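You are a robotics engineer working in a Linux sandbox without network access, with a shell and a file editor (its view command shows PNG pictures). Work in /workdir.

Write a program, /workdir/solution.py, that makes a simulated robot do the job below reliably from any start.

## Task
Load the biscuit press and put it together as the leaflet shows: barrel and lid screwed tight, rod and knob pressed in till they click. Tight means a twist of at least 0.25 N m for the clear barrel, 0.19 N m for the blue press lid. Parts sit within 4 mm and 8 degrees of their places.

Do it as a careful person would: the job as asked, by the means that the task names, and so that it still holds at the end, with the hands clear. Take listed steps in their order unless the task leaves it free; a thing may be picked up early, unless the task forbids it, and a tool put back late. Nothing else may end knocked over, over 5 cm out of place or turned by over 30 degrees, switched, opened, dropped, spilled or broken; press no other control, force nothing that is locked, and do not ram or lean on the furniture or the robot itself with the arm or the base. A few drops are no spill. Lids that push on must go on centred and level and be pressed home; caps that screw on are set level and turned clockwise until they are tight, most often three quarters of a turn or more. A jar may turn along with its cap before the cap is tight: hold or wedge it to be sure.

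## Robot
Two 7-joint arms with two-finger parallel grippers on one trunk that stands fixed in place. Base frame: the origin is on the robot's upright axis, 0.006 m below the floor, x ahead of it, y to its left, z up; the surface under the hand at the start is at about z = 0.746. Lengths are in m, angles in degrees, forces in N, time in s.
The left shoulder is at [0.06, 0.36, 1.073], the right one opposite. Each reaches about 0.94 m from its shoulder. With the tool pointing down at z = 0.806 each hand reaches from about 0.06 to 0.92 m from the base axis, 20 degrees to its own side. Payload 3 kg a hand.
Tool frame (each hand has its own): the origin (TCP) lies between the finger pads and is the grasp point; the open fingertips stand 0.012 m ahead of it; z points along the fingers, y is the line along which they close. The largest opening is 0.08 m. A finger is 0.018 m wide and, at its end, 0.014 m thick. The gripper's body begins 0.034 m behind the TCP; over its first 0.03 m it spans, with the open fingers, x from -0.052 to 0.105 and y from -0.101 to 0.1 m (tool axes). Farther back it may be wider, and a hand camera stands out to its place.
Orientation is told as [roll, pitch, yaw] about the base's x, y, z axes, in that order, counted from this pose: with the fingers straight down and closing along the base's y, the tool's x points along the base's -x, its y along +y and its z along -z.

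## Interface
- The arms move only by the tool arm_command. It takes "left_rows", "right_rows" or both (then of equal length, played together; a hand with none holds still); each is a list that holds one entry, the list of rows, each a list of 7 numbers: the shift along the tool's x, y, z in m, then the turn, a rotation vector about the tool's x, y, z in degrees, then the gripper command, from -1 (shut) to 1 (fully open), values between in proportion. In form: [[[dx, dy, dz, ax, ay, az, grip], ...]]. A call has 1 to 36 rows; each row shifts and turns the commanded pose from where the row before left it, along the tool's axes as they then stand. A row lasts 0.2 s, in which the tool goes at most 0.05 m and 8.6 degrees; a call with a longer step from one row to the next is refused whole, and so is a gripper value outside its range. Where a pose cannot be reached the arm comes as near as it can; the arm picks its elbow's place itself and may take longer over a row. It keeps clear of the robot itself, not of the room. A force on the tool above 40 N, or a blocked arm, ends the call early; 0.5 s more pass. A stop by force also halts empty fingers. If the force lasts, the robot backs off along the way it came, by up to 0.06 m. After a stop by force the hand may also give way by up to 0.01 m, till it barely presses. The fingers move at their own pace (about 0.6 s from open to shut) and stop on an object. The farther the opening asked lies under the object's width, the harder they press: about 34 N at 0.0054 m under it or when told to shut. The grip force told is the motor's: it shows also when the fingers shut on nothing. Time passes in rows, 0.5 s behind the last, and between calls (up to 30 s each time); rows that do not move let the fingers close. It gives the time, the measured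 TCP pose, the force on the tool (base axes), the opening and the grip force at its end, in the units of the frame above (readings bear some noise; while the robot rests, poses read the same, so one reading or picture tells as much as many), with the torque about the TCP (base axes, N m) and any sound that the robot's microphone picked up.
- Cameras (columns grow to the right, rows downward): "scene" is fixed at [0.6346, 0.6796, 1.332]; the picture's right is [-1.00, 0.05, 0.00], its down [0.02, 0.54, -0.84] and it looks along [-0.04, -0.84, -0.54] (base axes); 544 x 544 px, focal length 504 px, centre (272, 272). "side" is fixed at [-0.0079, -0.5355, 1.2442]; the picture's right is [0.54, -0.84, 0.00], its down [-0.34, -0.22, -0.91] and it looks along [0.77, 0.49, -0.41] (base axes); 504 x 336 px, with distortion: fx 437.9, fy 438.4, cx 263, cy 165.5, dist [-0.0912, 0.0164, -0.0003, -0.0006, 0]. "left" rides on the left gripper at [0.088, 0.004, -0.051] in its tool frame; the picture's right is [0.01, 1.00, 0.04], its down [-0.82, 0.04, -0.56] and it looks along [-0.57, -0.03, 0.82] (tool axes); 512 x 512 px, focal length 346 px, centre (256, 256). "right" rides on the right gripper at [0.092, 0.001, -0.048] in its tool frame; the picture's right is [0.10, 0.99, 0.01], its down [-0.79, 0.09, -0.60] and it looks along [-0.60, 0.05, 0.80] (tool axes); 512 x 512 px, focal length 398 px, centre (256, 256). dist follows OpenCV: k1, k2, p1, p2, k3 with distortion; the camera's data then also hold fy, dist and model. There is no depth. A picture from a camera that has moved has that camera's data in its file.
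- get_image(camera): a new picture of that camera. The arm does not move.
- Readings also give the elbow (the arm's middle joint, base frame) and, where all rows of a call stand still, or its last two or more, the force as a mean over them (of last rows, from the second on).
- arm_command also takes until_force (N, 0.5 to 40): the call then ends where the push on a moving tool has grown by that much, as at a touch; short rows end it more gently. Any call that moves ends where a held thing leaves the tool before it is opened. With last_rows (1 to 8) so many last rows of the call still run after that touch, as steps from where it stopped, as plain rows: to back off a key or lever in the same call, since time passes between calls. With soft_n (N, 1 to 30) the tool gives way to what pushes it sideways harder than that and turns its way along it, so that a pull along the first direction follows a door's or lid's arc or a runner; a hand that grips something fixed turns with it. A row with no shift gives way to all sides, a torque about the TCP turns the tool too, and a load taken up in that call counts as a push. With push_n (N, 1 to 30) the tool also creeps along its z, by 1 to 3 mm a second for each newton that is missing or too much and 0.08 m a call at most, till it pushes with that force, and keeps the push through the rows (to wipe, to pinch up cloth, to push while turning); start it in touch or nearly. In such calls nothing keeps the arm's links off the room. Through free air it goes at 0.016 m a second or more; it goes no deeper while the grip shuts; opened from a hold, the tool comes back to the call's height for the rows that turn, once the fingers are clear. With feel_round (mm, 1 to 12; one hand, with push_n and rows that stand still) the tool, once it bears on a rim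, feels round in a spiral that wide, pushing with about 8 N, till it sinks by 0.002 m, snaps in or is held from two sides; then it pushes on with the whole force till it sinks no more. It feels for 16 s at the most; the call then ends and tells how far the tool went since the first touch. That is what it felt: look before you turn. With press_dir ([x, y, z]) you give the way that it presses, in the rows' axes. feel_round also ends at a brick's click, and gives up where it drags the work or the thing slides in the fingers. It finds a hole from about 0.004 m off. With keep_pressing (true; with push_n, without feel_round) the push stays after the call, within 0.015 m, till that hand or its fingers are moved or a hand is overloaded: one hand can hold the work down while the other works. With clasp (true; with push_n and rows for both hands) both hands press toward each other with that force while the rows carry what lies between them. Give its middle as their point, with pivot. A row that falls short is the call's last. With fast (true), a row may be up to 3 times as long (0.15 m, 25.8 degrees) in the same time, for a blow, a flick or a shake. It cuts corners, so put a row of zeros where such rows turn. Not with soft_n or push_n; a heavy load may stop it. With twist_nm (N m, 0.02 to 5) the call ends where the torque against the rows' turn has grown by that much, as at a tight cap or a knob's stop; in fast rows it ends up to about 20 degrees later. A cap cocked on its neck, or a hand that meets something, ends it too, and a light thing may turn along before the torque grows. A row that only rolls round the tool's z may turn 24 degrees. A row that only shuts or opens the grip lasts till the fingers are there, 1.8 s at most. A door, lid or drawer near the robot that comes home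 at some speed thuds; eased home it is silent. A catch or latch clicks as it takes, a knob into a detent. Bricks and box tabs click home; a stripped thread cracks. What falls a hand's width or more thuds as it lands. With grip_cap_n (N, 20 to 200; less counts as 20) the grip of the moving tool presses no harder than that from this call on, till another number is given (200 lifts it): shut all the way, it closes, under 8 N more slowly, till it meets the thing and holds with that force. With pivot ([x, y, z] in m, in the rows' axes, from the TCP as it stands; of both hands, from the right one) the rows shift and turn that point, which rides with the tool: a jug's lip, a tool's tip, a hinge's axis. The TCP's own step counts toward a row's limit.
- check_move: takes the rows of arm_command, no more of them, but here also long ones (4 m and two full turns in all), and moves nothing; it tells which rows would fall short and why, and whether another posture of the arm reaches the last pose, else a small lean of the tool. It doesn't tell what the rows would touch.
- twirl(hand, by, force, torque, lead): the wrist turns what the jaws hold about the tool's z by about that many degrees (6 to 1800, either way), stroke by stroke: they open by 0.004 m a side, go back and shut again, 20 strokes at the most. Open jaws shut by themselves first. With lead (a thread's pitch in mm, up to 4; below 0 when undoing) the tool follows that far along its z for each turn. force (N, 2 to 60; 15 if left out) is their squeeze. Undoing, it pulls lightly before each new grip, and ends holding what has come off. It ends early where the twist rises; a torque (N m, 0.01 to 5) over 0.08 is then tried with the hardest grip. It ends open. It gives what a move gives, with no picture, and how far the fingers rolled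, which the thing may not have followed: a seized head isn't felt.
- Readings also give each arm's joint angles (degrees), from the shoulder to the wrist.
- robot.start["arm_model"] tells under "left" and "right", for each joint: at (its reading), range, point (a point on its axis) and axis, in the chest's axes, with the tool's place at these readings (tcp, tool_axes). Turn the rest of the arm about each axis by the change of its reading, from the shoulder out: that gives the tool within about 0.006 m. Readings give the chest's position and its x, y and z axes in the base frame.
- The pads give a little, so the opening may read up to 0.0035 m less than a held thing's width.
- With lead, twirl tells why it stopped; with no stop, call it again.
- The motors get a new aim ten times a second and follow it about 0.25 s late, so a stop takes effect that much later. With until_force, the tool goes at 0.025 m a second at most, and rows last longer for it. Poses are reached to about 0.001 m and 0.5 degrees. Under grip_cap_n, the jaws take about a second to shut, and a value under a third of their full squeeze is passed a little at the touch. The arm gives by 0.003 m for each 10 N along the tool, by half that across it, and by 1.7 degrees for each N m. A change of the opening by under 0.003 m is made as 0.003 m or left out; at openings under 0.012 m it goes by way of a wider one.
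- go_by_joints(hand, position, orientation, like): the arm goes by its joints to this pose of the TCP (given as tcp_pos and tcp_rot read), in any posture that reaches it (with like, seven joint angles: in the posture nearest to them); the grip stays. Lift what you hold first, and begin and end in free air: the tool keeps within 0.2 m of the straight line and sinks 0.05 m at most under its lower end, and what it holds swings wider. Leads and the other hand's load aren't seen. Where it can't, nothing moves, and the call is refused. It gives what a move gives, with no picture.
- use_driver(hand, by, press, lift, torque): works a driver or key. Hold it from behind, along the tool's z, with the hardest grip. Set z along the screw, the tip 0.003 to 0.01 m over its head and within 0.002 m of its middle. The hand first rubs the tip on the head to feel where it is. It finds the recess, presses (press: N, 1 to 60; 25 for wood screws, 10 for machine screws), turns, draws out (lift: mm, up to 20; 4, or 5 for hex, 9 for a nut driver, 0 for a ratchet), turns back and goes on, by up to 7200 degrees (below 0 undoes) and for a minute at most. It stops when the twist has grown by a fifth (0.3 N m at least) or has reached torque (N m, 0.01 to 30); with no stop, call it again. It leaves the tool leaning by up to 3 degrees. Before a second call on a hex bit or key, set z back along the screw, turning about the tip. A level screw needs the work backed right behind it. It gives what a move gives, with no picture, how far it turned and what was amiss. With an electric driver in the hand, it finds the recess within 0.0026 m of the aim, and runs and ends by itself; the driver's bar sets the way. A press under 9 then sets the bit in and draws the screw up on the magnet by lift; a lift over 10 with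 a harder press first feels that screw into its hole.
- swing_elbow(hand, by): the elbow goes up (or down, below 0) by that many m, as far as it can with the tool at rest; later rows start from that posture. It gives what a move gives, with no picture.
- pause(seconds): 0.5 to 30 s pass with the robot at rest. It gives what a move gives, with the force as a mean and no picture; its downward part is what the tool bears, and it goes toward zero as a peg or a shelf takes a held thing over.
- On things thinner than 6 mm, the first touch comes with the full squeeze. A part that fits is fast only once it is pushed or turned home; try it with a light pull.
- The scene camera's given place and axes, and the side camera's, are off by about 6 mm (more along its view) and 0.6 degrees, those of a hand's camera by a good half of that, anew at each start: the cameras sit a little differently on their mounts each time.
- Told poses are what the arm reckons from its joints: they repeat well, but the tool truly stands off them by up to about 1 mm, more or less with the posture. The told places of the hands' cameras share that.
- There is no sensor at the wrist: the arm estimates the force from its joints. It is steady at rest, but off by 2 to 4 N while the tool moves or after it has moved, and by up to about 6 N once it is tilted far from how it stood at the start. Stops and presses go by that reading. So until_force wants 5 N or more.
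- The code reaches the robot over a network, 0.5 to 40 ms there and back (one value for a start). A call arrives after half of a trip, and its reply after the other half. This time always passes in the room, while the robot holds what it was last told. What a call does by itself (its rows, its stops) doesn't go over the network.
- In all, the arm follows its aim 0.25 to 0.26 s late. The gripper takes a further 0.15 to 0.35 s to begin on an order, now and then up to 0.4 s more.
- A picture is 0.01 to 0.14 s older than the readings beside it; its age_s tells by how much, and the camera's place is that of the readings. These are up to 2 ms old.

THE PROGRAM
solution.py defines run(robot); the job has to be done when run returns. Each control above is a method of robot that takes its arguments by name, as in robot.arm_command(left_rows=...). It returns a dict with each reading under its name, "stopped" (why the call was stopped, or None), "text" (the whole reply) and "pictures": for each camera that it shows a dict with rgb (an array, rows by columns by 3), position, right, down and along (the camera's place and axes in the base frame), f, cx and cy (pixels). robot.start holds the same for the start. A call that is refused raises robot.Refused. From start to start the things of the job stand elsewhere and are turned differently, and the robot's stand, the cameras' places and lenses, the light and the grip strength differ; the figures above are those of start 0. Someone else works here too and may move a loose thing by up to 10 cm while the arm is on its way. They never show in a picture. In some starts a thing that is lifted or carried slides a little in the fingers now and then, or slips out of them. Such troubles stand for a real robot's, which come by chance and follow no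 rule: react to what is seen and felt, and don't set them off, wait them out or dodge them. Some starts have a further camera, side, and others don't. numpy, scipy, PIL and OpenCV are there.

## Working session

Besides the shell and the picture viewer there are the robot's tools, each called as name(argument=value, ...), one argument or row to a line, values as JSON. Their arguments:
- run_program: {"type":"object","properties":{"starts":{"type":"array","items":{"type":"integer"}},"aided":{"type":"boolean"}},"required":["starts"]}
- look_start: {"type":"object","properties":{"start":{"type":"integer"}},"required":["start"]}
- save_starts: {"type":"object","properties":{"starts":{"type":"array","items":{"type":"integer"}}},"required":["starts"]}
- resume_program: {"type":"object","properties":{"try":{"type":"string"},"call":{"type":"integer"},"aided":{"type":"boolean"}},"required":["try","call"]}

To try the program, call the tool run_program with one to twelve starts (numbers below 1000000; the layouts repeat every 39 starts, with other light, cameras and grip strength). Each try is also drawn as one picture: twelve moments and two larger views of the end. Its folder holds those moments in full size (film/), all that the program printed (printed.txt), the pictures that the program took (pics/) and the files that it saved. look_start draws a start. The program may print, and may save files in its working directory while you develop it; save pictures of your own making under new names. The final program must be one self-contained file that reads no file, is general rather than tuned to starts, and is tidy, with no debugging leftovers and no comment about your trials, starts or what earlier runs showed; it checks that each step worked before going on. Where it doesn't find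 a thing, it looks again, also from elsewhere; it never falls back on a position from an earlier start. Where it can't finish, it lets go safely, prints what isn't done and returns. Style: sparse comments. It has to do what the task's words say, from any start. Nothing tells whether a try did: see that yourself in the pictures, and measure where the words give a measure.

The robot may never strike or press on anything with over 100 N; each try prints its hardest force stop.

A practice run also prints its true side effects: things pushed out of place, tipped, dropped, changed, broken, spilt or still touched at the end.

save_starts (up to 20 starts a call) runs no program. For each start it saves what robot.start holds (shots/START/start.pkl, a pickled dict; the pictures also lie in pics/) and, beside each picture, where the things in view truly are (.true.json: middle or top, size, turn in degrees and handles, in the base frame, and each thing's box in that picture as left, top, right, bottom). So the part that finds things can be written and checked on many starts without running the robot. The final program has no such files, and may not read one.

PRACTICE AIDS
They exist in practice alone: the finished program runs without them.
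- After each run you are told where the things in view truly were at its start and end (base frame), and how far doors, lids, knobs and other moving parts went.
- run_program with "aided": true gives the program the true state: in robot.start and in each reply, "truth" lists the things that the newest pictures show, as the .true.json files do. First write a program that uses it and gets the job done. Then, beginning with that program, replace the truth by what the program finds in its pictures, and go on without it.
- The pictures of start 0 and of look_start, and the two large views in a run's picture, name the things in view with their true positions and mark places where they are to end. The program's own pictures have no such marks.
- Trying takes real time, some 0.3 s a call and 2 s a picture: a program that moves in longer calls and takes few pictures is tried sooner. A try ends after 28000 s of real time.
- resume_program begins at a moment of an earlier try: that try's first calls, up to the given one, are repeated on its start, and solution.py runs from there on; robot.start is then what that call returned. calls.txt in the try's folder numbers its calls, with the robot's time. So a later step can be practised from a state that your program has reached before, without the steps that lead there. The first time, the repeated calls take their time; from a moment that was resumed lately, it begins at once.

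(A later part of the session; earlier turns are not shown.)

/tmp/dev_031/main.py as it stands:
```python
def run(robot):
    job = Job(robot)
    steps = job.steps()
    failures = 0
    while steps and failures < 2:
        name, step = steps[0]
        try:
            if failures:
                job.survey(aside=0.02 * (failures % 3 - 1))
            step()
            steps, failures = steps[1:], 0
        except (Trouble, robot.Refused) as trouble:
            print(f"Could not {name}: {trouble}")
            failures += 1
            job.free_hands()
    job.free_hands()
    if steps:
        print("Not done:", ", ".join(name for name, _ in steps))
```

```bash
cd /workdir && wc -l dev/*.py && cat dev/task.py | head -380
```

```text
    25 dev/base0.py
    46 dev/base1.py
   257 dev/core.py
   108 dev/dbg.py
    24 dev/dbg_old.py
   141 dev/find.py
    18 dev/main.py
   146 dev/parts.py
   139 dev/plan.py
   247 dev/scene.py
   707 dev/task.py
   140 dev/view.py
  1998 total
# In nominal mm: the width at which a part is gripped; how far below its top the pads' middle goes when it stands and
# when it lies; the part that it enters or goes over; the part that bears it, and how far its bottom ends above that
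# one's; and how much higher it stands before it is screwed or pressed home.
Fitting = collections.namedtuple("Fitting", "width depth depth_lying mate base seat proud")
FITTINGS = {
    "foot": Fitting(57.5, 10, 9, None, None, 0, 0),
    "disc": Fitting(46.5, 2, 1.5, "foot", "foot", 12, 0),
    "barrel": Fitting(47, 13, 18, "foot", "foot", 15, 6),
    "dough": Fitting(38.5, 26, 32, "barrel", "foot", 15, 0),
    "piston": Fitting(20, 1.5, 3, "barrel", "foot", 95, 0),
    "rod": Fitting(8, 15, 42, "piston", "piston", 12, 1.3),
    "lid": Fitting(56.5, 8, 9, "rod", "foot", 105, 6.5),
    "collar": Fitting(23, 0.5, 5, "rod", "foot", 131, 0),
    "handle": Fitting(22, 4, 5, "rod", "rod", 66, 0),
    "knob": Fitting(23, 4, 5, "rod", "rod", 83, 1),
}
THREADED = "barrel", "lid"
TILTS = 0, 10, -10, 20, -20, 30, -28, 40
SIDEWAYS = 90, 80, 100, 70, 110, 60, 120
YAWS = range(-180, 180, 15)
BEARINGS = np.array([35, 72, 110])
BARREL_HOLD = (100, 90, 110, 120), (88, 83)
LID_YAWS, LID_TILT = (68, 80, 56, 92), 43
PITCH = 0.003
TIGHT = 0.55


def top_of(part):
    if part.pose[2, 2] > 0.9:
        return apply(part.pose, Z * part.length / 2)
    return part.centre + Z * (part.surface()[:, 2].max() - part.centre[2])


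def pads_at(point, yaw, tilt):
    return backed(tool_pose(point, yaw, tilt), 0.0035)


class Job:
    def __init__(self, robot):
        Part.scale = 1.0
        self.rig = Rig(robot)
        self.arms = self.rig.arms
        self.scene = Scene()
        self.plan = Planner(self.scene)
        self.parts, self.press = self.scene.parts, self.scene.press

    # Looking

    def survey(self, aside=0.0):
        stations = []
        for arm in self.arms:
            self.plan.park(arm.other)
            for x, y, lean in ((0.45, 0.36, 52), (0.6, 0.38, 22), (0.6, 0.13, 22), (0.45, 0.1, 52), (0.38, 0.13, 12), (0.38, 0.38, 12)):
                tool = self.plan.station(arm, x + aside, y + aside, lean)
                views = []
                with contextlib.suppress(Cramped):
                    for step in (-X, 0 * X, Y * arm.sign):
                        self.plan.travel(arm, shift(step * 0.045) @ tool, OPEN)
                        views.append(arm.view())
                    stations.append((views[1], views[0], views[2]))
        self.plan.park(arm)
        self.scene.read(stations)

    def view(self, arm):
        view = arm.view()
        for low, high in finger_boxes(arm.other.width):
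            box = apply(arm.other.pose, corners(low - 0.001, high + 0.001))
            if ((box - view.position) @ view.axes[2]).min() > 0.02:
                view.blank(box)
        return view

    def circle_round(self, arm, part, tool, near=0.05):
        """Two pictures down the tool's axis, rolled against each other, so that the camera's errors cancel."""
        aimed = shift(top_of(part) - tool[:3, 3]) @ tool
        options = [(400 * extra + 0.5 * (90 - abs(roll)), arm,
                    [backed(aimed, near + extra) @ turn(Z * angle) for angle in np.linspace(roll, 0, 7)])
                   for extra in (0, 0.025, 0.055, 0.1, 0.16) for roll in (90, -90, 60, -60, 35, -35)]
        poses = self.plan.go(options, OPEN)[1]
        first = self.view(arm)
        if not arm.move(poses[-1], swing=15):
            raise Trouble(f"the {arm.side} arm stopped on its way")
        return [first, self.view(arm)]

    def locate(self, arm, part, tool):
        views = self.circle_round(arm, part, tool)
        result = fit([part], views, [0.01, 0.01, 0.0007, 0, 0, 5 * part.directed, 0.01], arm.mount_slack, roam=0.012)
        if result.score < 0.3 or result.worst < 0.2:
            self.scene.mistakes[part].append(part.centre)
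            raise Trouble(f"the {part.name} is not where it was seen")
        part.pose = result.motion @ part.pose

    def fit_press(self, views, freedom, **options):
        result = fit(self.scene.marks(), views, freedom, cover=self.press, **options)
        if result.score < 0.2:
            raise Trouble("the press is not where it was")
        return result.motion

    def locate_press(self, arm, views):
        motion = self.fit_press(views, [0.01, 0.01, 0, 0, 0, 0, 0], slack=arm.mount_slack, roam=0.012)
        for part in self.press:
            part.pose = motion @ part.pose

    def astray(self, view, reach):
        """How far off its reckoned place, sideways and upward, the view shows the press."""
        axes = turn(Z * heading(self.press[0].centre - view.position))[:3, :3]
        return self.fit_press([view], [0, reach, reach, 0, 0, 0, 0], axes=axes, roam=reach)[:3, 3]

    def side_view(self, view):
        """Shifts the view into line with the press, which takes out the error of the camera's place."""
        view.displace(-self.astray(view, 0.003))
        return view

    def side_views(self, watcher, point):
        views = []
        for bearing in watcher.sign * BEARINGS:
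            with contextlib.suppress(Cramped):
                self.plan.watch(watcher, point, bearing)
            views.append(self.view(watcher))
        self.locate_press(watcher, views)
        return [self.side_view(view) for view in views]

    def sight(self, arm, mate, views):
        """Measures how the held part really stands to its mate; it may have slid or turned in the fingers."""
        (part, grip), = arm.load.items()
        arm.check_load()
        own = arm.view()
        mate.pose = self.refined(mate, views)[0]
        found = []
        for pitch, slide in itertools.product(range(-24, 25, 4), np.arange(-1, 9) * 0.003):
            pose = raised(arm.pose @ turn(Y * pitch) @ grip, -slide)
            score, best = settle(part, views, pose, 0.0015)
            trust = (1 - 0.08 * bool(pitch) - 0.08 * bool(slide)) * (1 - 0.004 * abs(pitch))
            found.append((trust * (score + settle(part, [own], pose, 0.0015)[0]), best))
        part.pose = max(found, key=lambda item: item[0])[1]
        result = fit([part], views, [0.002, 0.002, 0.002, 0.5, 2, 0.5, 0], axes=arm.pose[:3, :3], roam=0)
        if result.score < 0.2:
            return
        # Over a millimetre or two the reckoning is as good as the pictures, and the pads allow no more than that.
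        seen = np.linalg.solve(arm.pose, result.motion @ part.pose)
        slid = seen[:3, 3] - grip[:3, 3]
        slid[1] = np.clip(slid[1], -0.0012, 0.0012)
        seen[:3, 3] = grip[:3, 3] + slid * np.interp(np.abs(slid), [0.0015, 0.003], [0.45, 1])
        arm.load = {part: seen}

    def refined(self, part, views):
        """The pose of a part of the press within its play, and how well it matches there."""
        lean = 1.5 * (part.name == "rod")
        part.pose = settle(part, views, part.pose, 0.003, self.press)[1]
        result = fit([part], views, [0.001, 0.001, 0.001, lean, lean, 10 * part.directed, 0], cover=self.press, roam=0)
        return result.motion @ part.pose, result.score

    def calibrate(self, arm):
        """Fits the camera's mount and the parts' scale to pictures of the foot from all round."""
        foot = self.parts["foot"]
        self.plan.park(arm.other)
        views = (self.circle_round(arm, foot, tool_pose(foot.centre, 0), 0.15)
                 + self.circle_round(arm, foot, tool_pose(foot.centre, 30 * arm.sign))
                 + self.circle_round(arm, foot, tool_pose(foot.centre, -170 * arm.sign)))
        result = fit([foot], views, [0.01, 0.01, 0, 0, 0, 0, 0.01], arm.mount_slack, roam=0.012)
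        if result.worst < 0.35:
            raise Trouble("the foot is not where it was put")
        foot.pose = result.motion @ foot.pose
        Part.scale *= 1 + result.growth / 2
        arm.mount_error += result.mount
        arm.mount_slack = (0.0005, 0.05)

    def touch_table(self, spot):
        start = spot + Z * (self.scene.table + 0.03)
        options = [(0, arm, [tool_pose(start, yaw), tool_pose(start - Z * 0.018, yaw)]) for arm in self.arms for yaw in YAWS]
        arm, (tool, _) = self.plan.go(options, 0)
        missed = arm.lower(raised(tool, -0.035))
        level = arm.pose[2, 3] - 0.012
        arm.trim(tool)
        if missed:
            raise Trouble("the table is not where it was seen")
        self.scene.set_table(level)

    # Taking and putting

    def grasps(self, part, tilts, skews):
        """Costs and tool poses for taking the part as it rests. Fingers that come askew turn the part as they shut."""
        fitting = FITTINGS[part.name]
        if part.lying:
            ends = [part.pose[:3, 2], -part.pose[:3, 2]][:1 + part.reversible]
            for end, tilt, roll, skew in itertools.product(ends, (45, 0, -15, -25, -30, -36), (0, 8, -8, 15, -15, 22, -22), skews):
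                point = part.centre + end * (part.length / 2 - mm(fitting.depth_lying))
                tool = turn(end * roll, point) @ pads_at(point, heading(end) + skew + 180 * (tilt <= 0), tilt)
                yield 1.5 * abs(roll) + 2 * abs(skew) - 0.5 * abs(tilt), tool
        else:
            along = heading(part.pose[:3, 0])
            yaws = [(skew, along + skew + half) for skew in (*skews, 11, -11) for half in (0, 180)]
            for (skew, yaw), tilt in itertools.product(yaws if part.bar else [(0, yaw) for yaw in YAWS], tilts):
                yield abs(tilt - tilts[0]) + 2 * abs(skew), pads_at(top_of(part) - Z * mm(fitting.depth), yaw, tilt)

    def choose_grasp(self, part, tilts, skews, arms, decide):
        floor = self.scene.table + mm(25.5 * bool(part.stand)) + 0.0015
        for margin in (0.016 + 0.0005 * max(skews), 0.007):
            opening = min(OPEN, mm(FITTINGS[part.name].width) + margin)
            options = []
            for cost, tool in self.grasps(part, tilts, skews):
                tips = lowest(finger_boxes(opening), tool)
                poses = [raised(tool, top_of(part)[2] + 0.012 - tips), raised(tool, max(0, floor - tips))]
                options += [(cost + 2000 * max(0, floor - tips), arm, poses) for arm in arms]
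            with contextlib.suppress(Cramped):
                return decide(options, opening, [part])
        raise Cramped(f"there is no room to take the {part.name}")

    def pick(self, part, tilts, skews, arms):
        arm, (_, tool) = self.choose_grasp(part, tilts, skews, arms, self.plan.rank)[0]
        self.locate(arm, part, tool)
        arm, (above, tool) = self.choose_grasp(part, tilts, skews, [arm], self.plan.go)
        opening = arm.opening
        self.reach(arm, tool, above)
        if top_of(part)[2] < self.scene.table + 0.005:
            arm.lower(raised(tool, -0.006))
            arm.nudge(Z * 0.0015)
        if not self.grip(arm, part):
            arm.jaws(opening)
            arm.move(above)
            self.scene.mistakes[part].append(part.centre)
            raise Trouble(f"the fingers missed the {part.name}")
        if part.reversible and (tool[:3, 3] - part.centre) @ part.pose[:3, 2] < 0:
            part.pose = part.pose @ turn(X * 180)
        # The pads centre the part and line it up.
        grip = np.linalg.solve(arm.pose, part.pose)
        axis = grip[:3, 2]
        grip = turn(np.degrees(np.cross(axis, unit(axis * [1, 0, 1])))) @ grip
        arm.load = {part: shift(-Y * grip[1, 3]) @ grip}
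        if not arm.nudge(Z * 0.03, step=0.01):
            raise Trouble(f"the {part.name} did not come up")
        self.scene.mistakes[part].clear()
        return arm

    def reach(self, arm, goal, retreat):
        """Moves the open fingers round something, and backs out if they meet it."""
        for _ in range(2):
            if arm.trim(goal, step=0.005, until_force=7):
                return
        arm.move(retreat)
        raise Trouble("something is in the fingers' way")

    def grip(self, arm, part, width=None):
        width = mm(width or FITTINGS[part.name].width)
        if part.name != "dough":
            arm.jaws(0)
            return abs(arm.width - width) < 0.0045
        # The dough dents, so the fingers are driven to a width rather than shut: just narrow enough to lift it.
        tool = arm.aim
        for pinch in (0.003, 0.0045, 0.006, 0.0075):
            arm.jaws(width + 0.008)
            arm.jaws(width - pinch)
            arm.follow([tool] * 8)
            arm.move(raised(tool, 0.012), step=0.004)
            held = arm.squeeze() > 1.15
            arm.move(tool, step=0.004)
            if held:
                return True
        return False

    def release(self, arm, rise=0.03):
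        arm.load = {}
        arm.jaws(arm.width + 0.014)
        arm.nudge(Z * rise, step=0.015)

    def holders(self, spot, gone):
        """The arms that have room to hold the barrel from the side at that spot, once those parts are gone."""
        point = [*spot[:2], self.scene.table + mm(90) - 0.02]
        for arm in self.arms:
            with contextlib.suppress(Cramped):
                yield self.plan.rank(self.holds(arm, point, *BARREL_HOLD), OPEN, gone, alone=True)[0][0]

    def work_spots(self, part, gone):
        spots = itertools.islice(self.scene.free_spots((0.48, 0), [part], apart=0.1), 10)
        return sorted(spots, key=lambda spot: -len([*self.holders(spot, [part, *gone])]))

    def set_down(self, arm, spots=()):
        """Puts the held part on a free spot: upright, or on its side if it is held by its lower end."""
        (part, grip), = arm.load.items()
        part.stand = 0
        rest = np.linalg.inv(grip)
        if rest[2, 2] > 0.2:
            rest = turn(unit(np.cross(Z, rest[:3, 2])) * 90) @ rest
        options = []
        for rank, spot in zip(range(5), itertools.chain(spots, self.scene.free_spots((0.5, 0.25 * arm.sign), [part]))):
            for yaw in YAWS:
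                tool = self.scene.resting(part, shift(spot) @ turn(Z * yaw) @ rest @ grip) @ np.linalg.inv(grip)
                tool = raised(tool, max(0, self.scene.table + 0.005 - lowest(body_boxes(arm), tool)))
                options.append((25 * rank, arm, [raised(tool, 0.03), tool]))
        tool = self.plan.go(options, arm.width + 0.014)[1][1]
        arm.lower(raised(tool, -0.002))
        part.pose = self.scene.resting(part, shift(part.centre - (tool @ grip)[:3, 3]) @ tool @ grip)
        self.release(arm, 0.04)

    def take(self, part, lying_too=False, arms=()):
        """Picks a part up the way its fitting needs, by way of a free spot if it lies wrong or is hard to get at."""
        cleared = [part, *self.press]
        for _ in range(7):
            self.withdraw()
            if part.pose is None:
                raise Trouble(f"the {part.name} is not to be seen")
            inverted = part.pose[2, 2] < -0.7 and not part.reversible
            if not inverted and (lying_too or not part.lying):
                with contextlib.suppress(Cramped):
                    tilts = {"barrel": (0,), "lid": (LID_TILT,)}.get(part.name, TILTS)
                    return self.pick(part, tilts, (0,), arms or self.arms)
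            neighbours = [other for other in self.scene.placed() if other not in cleared and not other.stand
                          and np.linalg.norm(other.centre - part.centre) < 0.14]
            neighbours.sort(key=lambda other: np.linalg.norm(other.centre - part.centre))
            for one, tilts, skews in [(part, (47, 42) if inverted else TILTS, (0,)),
                                      *[(one, (*TILTS, 47), (0, 20, -20, 35, -35)) for one in (part, *neighbours)]]:
                with contextlib.suppress(Cramped):
                    arm = self.pick(one, tilts, skews, self.arms)
                    break
            else:
                break
            cleared.append(one)
            self.set_down(arm)
        raise Trouble(f"the {part.name} cannot be taken")

    def summit(self):
        return max(top_of(part)[2] for part in self.press)

    def seat(self, part, loose=False):
        """The height of the part's middle in the press."""
        fitting = FITTINGS[part.name]
        base = self.parts.get(fitting.base)
        bottom = base.centre[2] - base.length / 2 if base and base.name != "foot" else self.scene.table
        return bottom + mm(fitting.seat + loose * fitting.proud) + part.length / 2

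    def entry(self, arm, mate, yaw):
        """The tool pose that holds the part upright over its mate, level with the top of the press."""
        (part, grip), = arm.load.items()
        tool = np.linalg.inv(grip)
        return shift([*top_of(mate)[:2], self.summit() + part.length / 2]) @ turn(Z * (yaw + 90 - heading(tool[:3, 1]))) @ tool

    def present(self, arm, mate):
        """Holds the part over its mate and has the other hand look at both; returns the tool's yaw."""
        part, = arm.load
        # The hand keeps out of the watcher's way; the handle goes crosswise to the hand that will steady the rod.
        hand = np.concatenate([corners(*box) for box in body_boxes(arm)])
        options = []
        for yaw in YAWS:
            entry = self.entry(arm, mate, yaw)
            bulk = (hand @ entry[:3, :3].T @ circle(arm.other.sign * BEARINGS).T).max()
            options.append((500 * bulk + 5 * bool(part.bar) * abs((yaw + 90) % 180 - 90), arm, [raised(entry, 0.03)]))
        yaw = heading(self.plan.go(options, arm.width)[1][0][:3, 1]) - 90
        self.sight(arm, mate, self.side_views(arm.other, top_of(mate)))
        if part.name not in ("rod", "dough"):  # the rod is watched going in, and the dough creeps out of its light grip
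            with contextlib.suppress(Cramped):
                self.plan.park(arm.other)
        return yaw

    def add(self, name):
        part = self.parts[name]
        try:
            if part not in self.press:
                self.insert(part)
        except Slipped:
            if np.linalg.norm((part.centre - self.press[0].centre)[:2]) > 0.02:
                raise
            self.free_hands()
            self.enrol(part)  # it may have dropped into its place
        self.check(part)

    def enrol(self, part):
        mate = self.parts[FITTINGS[part.name].mate]
        part.pose = shift([*mate.centre[:2], self.seat(part, True)]) @ turn(Z * heading(part.pose[:3, 0]))
        part.stand = 0
        self.press.append(part)

    def insert(self, part):
        mate = self.parts[FITTINGS[part.name].mate]
        arm = self.take(part, lying_too=part.name == "rod")
        self.rig.clicks = 0
        for reach in (1, 2, 3):
            entry = self.entry(arm, mate, self.present(arm, mate))
            for height in (0.008, 0.004):
                arm.trim(raised(entry, height), step=0.008)
            if self.sink(arm, entry, sorted(square(reach, 0.0008), key=np.linalg.norm)):
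                break
```

```bash
cd /workdir && sed -n 381,760p dev/task.py; cat dev/main.py
```

```text
            if part.name in THREADED and self.caught(arm):
                break
            arm.trim(raised(arm.pose, entry[2, 3] + 0.03 - arm.pose[2, 3]), step=0.01)
        else:
            raise Trouble(f"the {part.name} does not go in")
        self.release(arm, 0.01)
        self.enrol(part)
        arm.nudge(Z * (self.summit() + 0.05 - arm.pose[2, 3]), step=0.015)

    def sink(self, arm, entry, pattern):
        """Lowers the held part from the entry pose as far as the fingers can go, feeling for the way in."""
        part, = arm.load
        threaded = part.name in THREADED
        depth = self.summit() + part.length / 2 - (self.seat(part) + 0.002 if threaded else self.seat(part, True))
        if part.name in ("disc", "dough", "piston"):
            depth = min(depth, lowest(finger_boxes(0), entry) - self.summit() - (0.004 if part.name == "dough" else 0.001))
        elif part.name == "collar":
            depth = entry[2, 3] + 0.028 - self.summit()
        slack = mm(10) - 0.0045 if threaded else 0.004
        goal, hops, ledge = raised(entry, -depth), iter(pattern), np.inf
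        while (hop := next(hops, None)) is not None:
            aim = shift(hop) @ goal
            arm.trim(raised(aim, max(0, arm.pose[2, 3] - goal[2, 3] - 0.0015)))
            if part.name == "rod" and not self.enters_hub(arm, raised(aim, depth - 0.005)):
                arm.nudge(Z * 0.009)
                continue
            arrived = arm.lower(aim)
            short = arm.pose[2, 3] - goal[2, 3]
            if short < ledge - 0.004:
                goal, hops, ledge = aim, iter(pattern[1:]), short
            if arrived or short < slack or threaded and short < min(ledge - 0.0013, slack + 0.002):
                return True
            ledge = max(ledge, short)
            arm.nudge(Z * 0.005)
        return False

    def caught(self, arm):
        """Whether the held part's thread has taken hold right at the rim: the press then comes up with it."""
        self.plan.watch(arm.other, top_of(self.press[-1]), arm.other.sign * BEARINGS[1])
        arm.nudge(Z * 0.004)
        try:
            return self.astray(self.view(arm.other), 0.012)[2] > 0.004
        finally:
            arm.lower(raised(arm.pose, -0.01))

    def enters_hub(self, arm, goal):
        """The piston yields on the soft dough, so only the camera tells whether the rod pushes it down."""
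        piston = self.parts["piston"]
        arm.lower(goal)
        view = self.side_view(self.view(arm.other))
        return fit([piston], [view], [0.001, 0.001, 0.005, 0, 0, 0, 0], cover=arm.load).motion[2, 3] > -0.002

    def check(self, part):
        arm, watcher = self.roles()
        if part.name == "disc":
            views = self.circle_round(arm, part, tool_pose(part.centre, -30 * arm.sign), 0.07)
        else:
            views = self.side_views(watcher, part.centre)
        nominal = part.pose
        pose, score = self.refined(part, views)
        part.pose = nominal if part not in self.scene.marks() else pose
        if score < 0.2:
            self.press.remove(part)
            raise Trouble(f"the {part.name} is not in its place")

    def look_over_press(self, arm):
        top = max(self.press, key=lambda part: top_of(part)[2])
        self.locate_press(arm, self.circle_round(arm, top, tool_pose(top.centre, -30 * arm.sign)))

    # Work for two hands

    def roles(self):
        """The arm that works on the press, and the one that holds it."""
        self.withdraw()
        arm = max(self.arms, key=lambda one: one.sign * self.press[0].centre[1])
        return arm, arm.other

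    def holds(self, holder, point, yaws=SIDEWAYS, tilts=(88,)):
        options = []
        for yaw, tilt in itertools.product(yaws, tilts):
            tool = pads_at(point, yaw * holder.sign, tilt)
            options.append((0.7 * abs(yaw - yaws[0]) + 3 * abs(tilt - tilts[0]), holder, [backed(tool, 0.09), backed(tool, 0.04), tool]))
        return options

    @contextlib.contextmanager
    def steadied(self, holder, part, height, width, yaws=SIDEWAYS, tilts=(88,), back=0):
        """Holds the press from the side at that height."""
        opening = min(OPEN, mm(width) + 0.04)
        poses = self.plan.go(self.holds(holder, [*part.centre[:2], height], yaws, tilts), opening, self.press, alone=True)[1]
        astray = self.astray(self.view(holder), 0.012)
        if abs(astray[2]) > 0.006:
            raise Trouble("the press is not at the height it should be")
        start, near, tool = shift(astray * [1, 1, 0]) @ poses
        holder.move(near, step=0.02)
        self.reach(holder, backed(tool, back), start)
        try:
            for _ in range(3):
                if self.grip(holder, part, width):
                    break
                holder.jaws(opening)
                holder.nudge(Z * 0.0015)
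            else:
                raise Trouble(f"the {part.name} could not be held")
            yield
        finally:
            holder.aim = holder.pose
            holder.jaws(opening)
            holder.move(backed(holder.aim, 0.09), step=0.02)

    @contextlib.contextmanager
    def enclosed(self, arm, part, yaws, tilt, span):
        """Has the open fingers round a part of the press, midway in a stroke."""
        opening = 2 * part.radius + 0.02
        options = []
        for yaw in yaws:
            tool = pads_at(top_of(part) - Z * mm(FITTINGS[part.name].depth), yaw * arm.sign, tilt)
            above = raised(tool, max(0.035, self.summit() - tool[2, 3] - 0.015))
            options.append((abs(yaw - yaws[0]), arm, [above, *[turn(Z * span * share, part.centre) @ tool for share in (0, 0.5, -0.5)]]))
        above, middle = self.plan.go(options, opening, self.press)[1][:2]
        self.reach(arm, middle, above)
        try:
            yield middle
        finally:
            arm.load, arm.aim = {}, arm.pose
            arm.jaws(opening)
            arm.nudge(Z * (above[2, 3] - middle[2, 3]), step=0.02)

    def screw(self, arm, part, middle, span, turned=0, holder=None):
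        """Turns the part clockwise, stroke by stroke: until it is tight against the holder, or without one until it is nearly home."""
        def at(angle, depth=0):
            return turn(Z * angle, part.centre) @ raised(middle, -depth - sunk)

        def twist():
            return abs(holder.reading("torque")[2] - slack)

        sunk = strains = 0
        for _ in range(18):
            arm.jaws(2 * part.radius + 0.02)
            angle = (middle[:3, :3] @ between(middle, arm.pose)[1])[2]
            arm.aim = arm.pose
            arm.move(*[at(a) for a in np.linspace(angle, span / 2, int(abs(span / 2 - angle) / 8) + 2)[1:]])
            slack = holder and holder.reading("torque")[2]
            if not self.grip(arm, part):
                raise Trouble(f"the fingers missed the {part.name}")
            arm.move(at(span / 2, 0.003))
            level, angle, bound = arm.pose[2, 3], span / 2, False
            while angle > 8 - span / 2 and not bound:
                pace = 8 if turned < 500 else 3
                if arm.move(*[at(a, 0.003 + PITCH * (span / 2 - a) / 360) for a in np.arange(angle - pace, -span / 2 - 1, -pace)], twist_nm=0.4):
                    break
                bound = not holder
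                for step in range(12 * bool(holder)):
                    arm.move(turn(Z * -1.5, part.centre) @ arm.aim)
                    if twist() > max(TIGHT - 0.04 * strains, 0.4):  # a weak grip slips before it reaches the full twist
                        return sunk + level - arm.pose[2, 3]
                    if step > 3 and twist() < 0.2:
                        break
                    strains += step > 3 and twist() > 0.33
                angle = (middle[:3, :3] @ between(middle, arm.pose)[1])[2]
            sunk += level - arm.pose[2, 3]
            turned += span
            arm.nudge(Z * (arm.pose[2, 3] - arm.aim[2, 3]))
            if not holder and (bound or turned >= 720 and sunk > (0.004 if turned < 960 else 0.001)):
                return sunk
        raise Trouble(f"the {part.name} does not get tight")

    def tighten_barrel(self):
        foot, barrel = self.parts["foot"], self.parts["barrel"]
        arm, holder = self.roles()
        self.look_over_press(arm)
        # The foot is too low to be held on the table, so the press is lifted for the last turn.
        options = [(500 * lift + cost, *option) for lift in (0.055, 0.08, 0.11, 0.15, 0.2)
                   for cost, *option in self.holds(holder, foot.centre + Z * lift)]
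        lift = self.plan.rank(options, OPEN, self.press, alone=True)[0][1][-1][2, 3] - foot.centre[2] + 0.005
        with self.enclosed(arm, barrel, (-90, -75, -105), 0, 120) as middle:
            self.screw(arm, barrel, middle, 120)
            barrel.pose[2, 3], middle[2, 3] = self.seat(barrel), arm.pose[2, 3]
            arm.load = {part: np.linalg.solve(arm.pose, part.pose) for part in self.press}
            try:
                arm.move(raised(arm.pose, 0.01), raised(middle, lift), step=0.02)
                arm.load = {}
                with self.steadied(holder, foot, foot.centre[2], 57):
                    self.screw(arm, barrel, arm.pose, 80, 720, holder)
            finally:
                arm.load = {}
                if arm.gripping():
                    landing = raised(arm.pose, middle[2, 3] - arm.pose[2, 3])
                    arm.trim(raised(landing, 0.03), step=0.02)
                    arm.lower(raised(landing, -0.01))
                for part in self.press:
                    part.pose = shift([*part.centre[:2], self.seat(part)])

    def holding_barrel(self, holder):
        barrel = self.parts["barrel"]
        return self.steadied(holder, barrel, top_of(barrel)[2] - mm(10) - 0.02, 46, *BARREL_HOLD)

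    def tighten_lid(self):
        lid = self.parts["lid"]
        arm, holder = self.roles()
        self.look_over_press(arm)
        with self.enclosed(arm, lid, LID_YAWS, LID_TILT, 80) as middle, self.holding_barrel(holder):
            self.screw(arm, lid, middle, 80, 0, holder)
        lid.pose[2, 3] = self.seat(lid)

    def try_lid(self):
        """The barrel's ends look alike, but only one takes the lid's thread: over the other the lid slides right home."""
        barrel, lid = self.parts["barrel"], self.parts["lid"]
        self.set_down(self.take(barrel, lying_too=True), self.work_spots(barrel, [lid]))
        press, self.press[:] = self.press[:], [barrel]
        try:
            self.look_over_press(self.roles()[0])
            arm = self.take(lid, arms=[holder.other for holder in self.holders(barrel.centre, [barrel, lid])])
            home = lid.centre * [1, 1, 0]
            self.present(arm, barrel)
            entries = [self.entry(arm, barrel, yaw * arm.sign) for yaw in LID_YAWS]
            options = [(10 * rank, arm, [raised(entry, 0.03), entry]) for rank, entry in enumerate(entries)]
            entry = self.plan.go(options, arm.width, [barrel])[1][1]
            with self.holding_barrel(arm.other):
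                arm.trim(shift([0.006, 0, 0.008]) @ entry, step=0.01)
                arm.lower(shift([0.006, 0, -0.008]) @ entry)
                rim = arm.pose[2, 3]
                arm.nudge(Z * 0.005)
                arm.trim(raised(entry, arm.pose[2, 3] - entry[2, 3]))
                arm.lower(raised(entry, -0.015))
                if arm.pose[2, 3] > rim - mm(10) + 0.002:
                    arm.feel_in()
                sunk = rim - arm.pose[2, 3]
                arm.nudge(Z * 0.04, step=0.005)
        finally:
            self.press[:] = press
        if sunk > mm(10) - 0.002:
            barrel.pose = barrel.pose @ turn(X * 180)
        barrel.reversible = sunk < 0.001
        self.set_down(arm, [home])
        if barrel.reversible:
            raise Trouble("the lid did not go onto the barrel")

    def click(self, name, held, height, width, **hold):
        """Presses a part home with shut fingertips, while the other hand takes the load off the dough."""
        part = self.parts[name]
        arm, holder = self.roles()
        with self.steadied(holder, self.parts[held], self.scene.table + height, width, **hold):
            # Turned askew to the holder, the hand passes beside the holder's camera.
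            tools = [tool_pose(top_of(part) + Z * 0.022, heading(-holder.pose[:3, 2]) + askew) for askew in (42, -42)]
            above = self.plan.go([(0, arm, [raised(tool, 0.03), tool]) for tool in tools], 0, self.press, alone=True)[1][1]
            arm.trim(above, step=0.015)
            arm.trim(raised(above, -0.02), step=0.002, until_force=6)
            for _ in range(14):
                arm.nudge(-Z * 0.002, step=0.001)
                if self.rig.clicks or abs(arm.reading("force")[2]) > 33:
                    break
            arm.move(raised(above, 0.04), step=0.015)
        if not self.rig.clicks:
            raise Trouble(f"the {name} did not click")
        part.pose[2, 3] = self.seat(part)

    # The job

    def stand_foot(self):
        foot = self.parts["foot"]
        self.touch_table(next(self.scene.free_spots((0.5, 0))))
        arm = self.take(foot)
        self.set_down(arm, self.work_spots(foot, self.parts.values()))
        for each in (arm, arm.other):
            self.calibrate(each)
        self.press.append(foot)

    def fit_barrel(self):
        if self.parts["barrel"].reversible:
            self.try_lid()
        self.add("barrel")
        self.tighten_barrel()

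    def fit_rod(self):
        self.add("rod")
        self.click("rod", "piston", mm(115) + 0.011, 20)

    def fit_lid(self):
        self.add("lid")
        self.tighten_lid()

    def fit_knob(self):
        self.add("knob")
        self.click("knob", "rod", mm(161.5), 12, tilts=(92,), back=0.002)
        self.check(self.parts["knob"])

    def free_hands(self):
        for arm in self.arms:
            load = list(arm.load)
            if load and arm.gripping():
                with contextlib.suppress(Trouble):
                    self.plan.park(arm.other)
                with contextlib.suppress(Trouble):
                    self.set_down(arm)
            if arm.load and arm.gripping():
                with contextlib.suppress(Trouble):
                    arm.lower(raised(arm.pose, self.scene.table - load[0].surface()[:, 2].min()))
                self.release(arm)
            for part in load:
                part.pose = self.scene.resting(part, part.pose)
            arm.load = {}
        with contextlib.suppress(Trouble):
            self.withdraw()

    def withdraw(self):
        upper, lower = sorted(self.arms, key=lambda one: -one.pose[2, 3])
        with contextlib.suppress(Cramped):
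            self.plan.park(upper)
        self.plan.park(lower)
        self.plan.park(upper)

    def steps(self):
        return [
            ("look over the table", self.survey),
            ("stand the foot", self.stand_foot),
            ("lay in the star disc", lambda: self.add("disc")),
            ("screw in the barrel", self.fit_barrel),
            ("load the dough", lambda: self.add("dough")),
            ("put in the piston", lambda: self.add("piston")),
            ("click in the rod", self.fit_rod),
            ("screw on the lid", self.fit_lid),
            ("slip on the collar", lambda: self.add("collar")),
            ("slip on the handle", lambda: self.add("handle")),
            ("click on the knob", self.fit_knob),
        ]


def run(robot):
    job = Job(robot)
    steps = job.steps()
    failures = 0
    while steps and failures < 4:
        name, step = steps[0]
        try:
            if failures:
                job.survey(aside=0.02 * (failures % 3 - 1))
            step()
            steps, failures = steps[1:], 0
        except (Trouble, robot.Refused) as trouble:
            print(f"Could not {name}: {trouble}")
            failures += 1
            job.free_hands()
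    job.free_hands()
    if steps:
        print("Not done:", ", ".join(name for name, _ in steps))
```

```bash
cd /workdir && cat dev/scene.py
```

```text
def distance(points, to):
    return cKDTree(to).query(points)[0] if len(to) else np.full(len(points), 9.0)


def confirmed(clouds, distinct):
    """The points, thinned out, that show in two scans or lie on a wide surface of a colour distinct from the table's."""
    cloud = np.concatenate(clouds)
    cloud = cloud[(cloud[:, 0] > 0.2) & (cloud[:, 0] < 1.2) & (np.abs(cloud[:, 1]) < 0.85) & (cloud[:, 2] > 0.0075)]
    size = np.where(cloud[:, 2:] > 0.11, 0.01, 0.005)
    cloud = np.unique(np.round(cloud / size) * size, axis=0)
    distinct = np.unique(np.round(distinct / 0.01) * 0.01, axis=0)
    witnesses = sum(distance(cloud, own) < 0.005 + 0.03 * cloud[:, 2] for own in clouds)
    return cloud[(witnesses > 1) | (cKDTree(distinct).query_ball_point(cloud, 0.025, return_length=True) > 16)]


def without_specks(cloud):
    cells = tuple(np.round(cloud[:, :2] / 0.005 + [0, 175]).astype(int).T)
    ground = np.zeros((250, 350), bool)
    ground[cells] = True
    ground = ndimage.binary_opening(ndimage.binary_closing(ground, np.ones((2, 2))), np.ones((4, 4)))
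    crowd = cKDTree(cloud).query_ball_point(cloud, 0.04, return_length=True)
    return cloud[np.where(cloud[:, 2] > 0.11, crowd > 12, ndimage.binary_dilation(ground)[cells])]


def front_edge(views, level):
    """The inward normal and the offset of the table's front edge, a long straight step up in brightness."""
    points = square(100, 0.004) * [0.6, 1, 1] + [0.36, 0, level]
    steps = count = 0
    for view in views:
        seen = view.sees(points - X * 0.005) & view.sees(points + X * 0.005)
        outer, inner = (sample(view.hues, view.project(points + X * side))[:, 2] for side in (-0.005, 0.005))
        steps, count = steps + seen * np.clip(inner - outer, -0.3, 0.3), count + seen
    found = []
    for normal in circle(np.arange(-35, 35, 0.5)):
        votes, bounds = np.histogram(points @ normal, 100, (0.1, 0.58), weights=steps / (count + 0.5))
        found.append((votes.max(), normal, bounds[votes.argmax() + 1]))
    return max(found, key=lambda item: item[0])[1:]


class Scene:
    """What is known of the table and of the things on it."""

    CELLS = np.stack(np.meshgrid(np.arange(0.2, 1, 0.008), np.arange(-0.72, 0.72, 0.008), [0]), -1).reshape(-1, 3)
    PLAINEST_FIRST = "lid dough disc piston knob collar foot handle rod barrel".split()

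    def __init__(self):
        self.parts = {name: Part(name, **shape) for name, shape in SHAPES.items()}
        self.press = []
        self.table = None
        self.clutter = self.bare = np.zeros((0, 3))  # heights count from the table
        self.mistakes = collections.defaultdict(list)
        self.looks = collections.defaultdict(lambda: 0.3)  # how well each part showed at first
        self.disc_place = np.zeros(2)  # at first, on the block that also holds the rod
        self.backdrop = []  # the first survey's pictures, with the parts blanked

    @property
    def level(self):
        return self.table or TABLE

    def set_table(self, level):
        self.table = level
        for part in self.placed():
            if part not in self.press:
                part.pose[2, 3] = self.resting(part, part.pose)[2, 3]

    def placed(self):
        return [part for part in self.parts.values() if part.pose is not None]

    def marks(self):
        """The parts of the press that show well enough to find it by."""
        return [part for part in self.press if part.name not in ("disc", "barrel", "dough")] or self.press

    def resting(self, part, pose):
        return shift(Z * (self.table + mm(part.stand) - part.surface(pose)[:, 2].min())) @ pose

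    def obstacles(self, skip=()):
        points = self.clutter + Z * self.level
        for part in skip:
            if part.stand:  # the block that it stands on is flat, whatever the scan's noise says
                points = points[(np.linalg.norm(points[:, :2] - part.centre[:2], axis=1) > 0.075) | (points[:, 2] > self.table + 0.045)]
        return np.concatenate([points, *[part.surface() for part in self.placed() if part not in skip]])

    def read(self, stations):
        """Takes in a survey: triples of pictures, the middle one first."""
        views = [station[0] for station in stations]
        scans = [stereo(station[0], station[1:]) for station in stations]
        first = self.table is None
        if first:
            self.table = np.median([level for level, _ in scans])
        clouds = [view.position + (points - view.position) * (view.position[2] - self.table) / (view.position[2] - level)
                  - Z * self.table for view, (level, points) in zip(views, scans)]
        distinct = [cloud[~view.shows_table(cloud + Z * self.table)] for view, cloud in zip(views, clouds)]
        self.clutter = confirmed(clouds, np.concatenate(distinct))
        cells = self.CELLS + Z * self.table
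        self.bare = sum(view.sees(cells) * (view.shows_table(cells) - 0.3) for view in views) > 0
        normal, offset = front_edge(views, self.table)
        self.bare &= cells @ normal > offset + 0.02
        if first:
            self.gauge(views)
        else:
            self.update(views)
        self.clutter = without_specks(self.clutter)

    def gauge(self, views):
        """Finds the parts for the first time; the plainest ones give the scale and the table's height."""
        gauges = []
        for name in self.PLAINEST_FIRST:
            part = self.parts[name]
            if not self.spot(part, views):
                continue
            growth = self.sharpen(part, views, 0.006, 0.05)
            if len(gauges) < 4:
                gauges.append([Part.scale * growth, part.centre[2] - growth * (self.resting(part, part.pose)[2, 3] - self.table)])
                Part.scale, self.table = np.median(gauges, 0)
            self.set_table(self.table)
            self.discount(part)
            self.looks[part] = self.presence(part, part.pose, views)
            if part.name == "disc":
                self.disc_place = part.centre[:2]
        self.backdrop = views
        for view, part in itertools.product(views, self.placed()):
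            view.blank(part.centre + 1.3 * (part.surface() - part.centre))

    def update(self, views):
        """Searches for the parts that are no longer where they were."""
        if self.press:
            self.follow_press(views)
        lost = [part for part in map(self.parts.get, self.PLAINEST_FIRST) if part not in self.press and (
            part.pose is None or self.doubts(part, part.pose) or self.presence(part, part.pose, views) < 0.7 * self.looks[part])]
        for part in self.placed():
            if part not in lost:
                self.discount(part)
        for part in lost:
            before = part.pose
            found = self.spot(part, views, lost)
            if found:
                self.sharpen(part, views)
                self.discount(part)
            if part.name == "barrel" and found and not part.lying and before is not None and abs(before[2, 2]) > 0.9:
                part.pose[:3, :3] = turn(X * 180 * (before[2, 2] < 0))[:3, :3]
            elif part.name == "barrel":
                part.reversible = True

    def follow_press(self, views):
        marks = [part for part in self.marks() if part.name in ("foot", "lid")]
        offsets = square(7, 0.0025)
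        found = []
        for tile in square(3, 0.035):
            scores = agreement([(part, shift(tile) @ part.pose) for part in marks], views, offsets)
            found.append((scores.max(), tile + offsets[scores.argmax()]))
        score, offset = max(found, key=lambda item: item[0])
        if score < 0.15:
            raise Trouble("the press is not to be seen")
        for part in self.press:
            part.pose = shift(offset) @ part.pose

    def doubts(self, part, pose):
        return sum(np.linalg.norm(pose[:2, 3] - wrong[:2]) < 0.012 for wrong in self.mistakes[part])

    def presence(self, part, pose, views):
        """How well the views show the part at about that pose."""
        found = [np.max(match(part, pose, view, square(3, 0.0015), self.press), 1) for view in views if view.sees(pose[:3, 3])]
        return sum(score * sight for score, sight in found) / (0.5 + sum(sight for _, sight in found))

    def sharpen(self, part, views, rise=0, growth=0):
        near = [view for view in views if view.sees(part.centre)] or views
        result = fit([part], near, [0.01, 0.01, rise, 0, 0, 8 * part.directed, growth], (0.002, 0.25))
        part.pose = result.motion @ part.pose
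        return 1 + result.growth

    def discount(self, part):
        """Takes the points that belong to the part out of the clutter."""
        shell = part.bulk() - Z * self.table
        heights, top = self.clutter[:, 2], shell[:, 2].max()
        own = (distance(self.clutter[:, :2], shell[:, :2]) < 0.012 + 0.15 * np.minimum(heights, top)) & (heights < 1.3 * top + 0.02)
        own &= heights > 0.032 * bool(part.stand)
        self.clutter = self.clutter[~own]

    def rod_likelihood(self, pose, views):
        """The polished rod mirrors what is round it, but when it stands its tip and shoulder shine."""
        rod = self.parts["rod"]
        spots = apply(pose, mm(rod.tubes[:, 3:]) * Z)
        glints = [sample(view.glints, view.project(spots)).mean() for view in views if view.sees(spots).all()]
        gleam = np.clip(7 * sum(glints) / (len(glints) + 0.5), 0.3, 1.3) if pose[2, 2] > 0.9 else 0.8
        in_block = rod.stand and abs(np.linalg.norm(pose[:2, 3] - self.disc_place) - mm(73)) < 0.02
        return 2 * gleam if in_block else gleam

    def spot(self, part, views, lost=()):
        """Searches the table for a part: first as it usually rests, then on any face."""
        moved = part.pose is not None and self.presence(part, part.pose, views) < 0.17
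        taken = np.concatenate([np.zeros((0, 2)), *[other.bulk()[:, :2] for other in self.placed()
                                                    if other not in (part, *lost, *self.press[1:])]])
        flat, heights = self.CELLS[:, :2], self.clutter[:, 2]
        vacant = distance(flat, taken) > 0.008
        solid = without_specks(self.clutter)
        cluttered = distance(flat, solid[:, :2]) < 0.004
        vacant &= distance(flat, solid[solid[:, 2] > 0.14, :2]) > 0.06

        def weight(pose):
            """How likely the place is: near the last one, and with bare table round it."""
            near = np.linalg.norm(flat - pose[:2, 3], axis=1) < 0.09
            ring = np.abs(distance(flat[near], part.surface(pose)[:, :2]) - 0.026) < 0.008
            crowded = cluttered[near][ring].sum() / max(1, ring.sum())
            apart = 0 if part.pose is None else np.linalg.norm(pose[:2, 3] - part.centre[:2])
            likely = np.interp(apart, [0.11, 0.4], [1, 0.7]) * (1 if part.stand else 1 - 0.8 * crowded)
            likely *= 0.5 ** (distance(pose[None, :2, 3], taken)[0] < 0.008)
            return likely * (self.rod_likelihood(pose, views) if part.name == "rod" else 1)

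        found = [(0, part.stand, None)]
        usual, *others = part.faces()
        for face, part.stand in [(usual, part.stand), *[(face, 0) for face in [usual] * bool(part.stand) + others]]:
            rests = [self.resting(part, rest) for rest in face]
            top = part.surface(rests[0])[:, 2].max() - self.table
            where = vacant.copy()
            if len(rests) > 1:
                fitting = (heights > 0.8 * top - 0.008) & (heights < top + 0.02)
                where &= distance(flat, self.clutter[fitting, :2]) < max(part.length / 2, 0.035)
            if moved:
                where |= vacant & (np.linalg.norm(flat - part.centre[:2], axis=1) < 0.15)
            scored = [(score * weight(pose), pose) for score, pose in search(part, views, rests, self.CELLS[where], self.press)]
            for score, pose in sorted(scored, key=lambda item: -item[0])[:60]:
                if moved:  # what looked like the part before it moved is something else
                    score -= 0.8 * weight(pose) * max(0, self.presence(part, pose, self.backdrop) - 0.05)
                found.append((score * 0.6 ** (0 if moved else self.doubts(part, pose)), part.stand, pose))
            if not lost and max(item[0] for item in found) > 0.22:
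                break
        score, stand, pose = max(found, key=lambda item: item[0])
        self.found = found
        part.stand, part.pose = (stand, pose) if score > 0.13 else found[0][1:]
        return part.pose is not None

    def free_spots(self, wish, skip=(), apart=0.17):
        """Bare places on the table, the best first: roomy, near the wished place, and away from anything tall."""
        things = self.obstacles(skip) - Z * self.table
        flat = self.CELLS[:, :2]
        room = distance(flat, np.concatenate([things[things[:, 2] > 0.008, :2], flat[~self.bare]]))
        cost = (np.linalg.norm(flat - wish, axis=1) + 4 * (0.07 - room).clip(0)
                + 2 * (0.13 - distance(flat, things[things[:, 2] > 0.04, :2])).clip(0)
                + 2 * (0.22 - distance(flat, things[things[:, 2] > 0.11, :2])).clip(0)
                + 4 * (apart - distance(flat, [part.centre[:2] for part in self.press if part not in skip])).clip(0))
        cost[room < 0.042] = np.inf
        while np.isfinite(cost.min()):
            best = self.CELLS[cost.argmin()]
            yield best
            cost[np.linalg.norm(self.CELLS - best, axis=1) < 0.04] = np.inf
```

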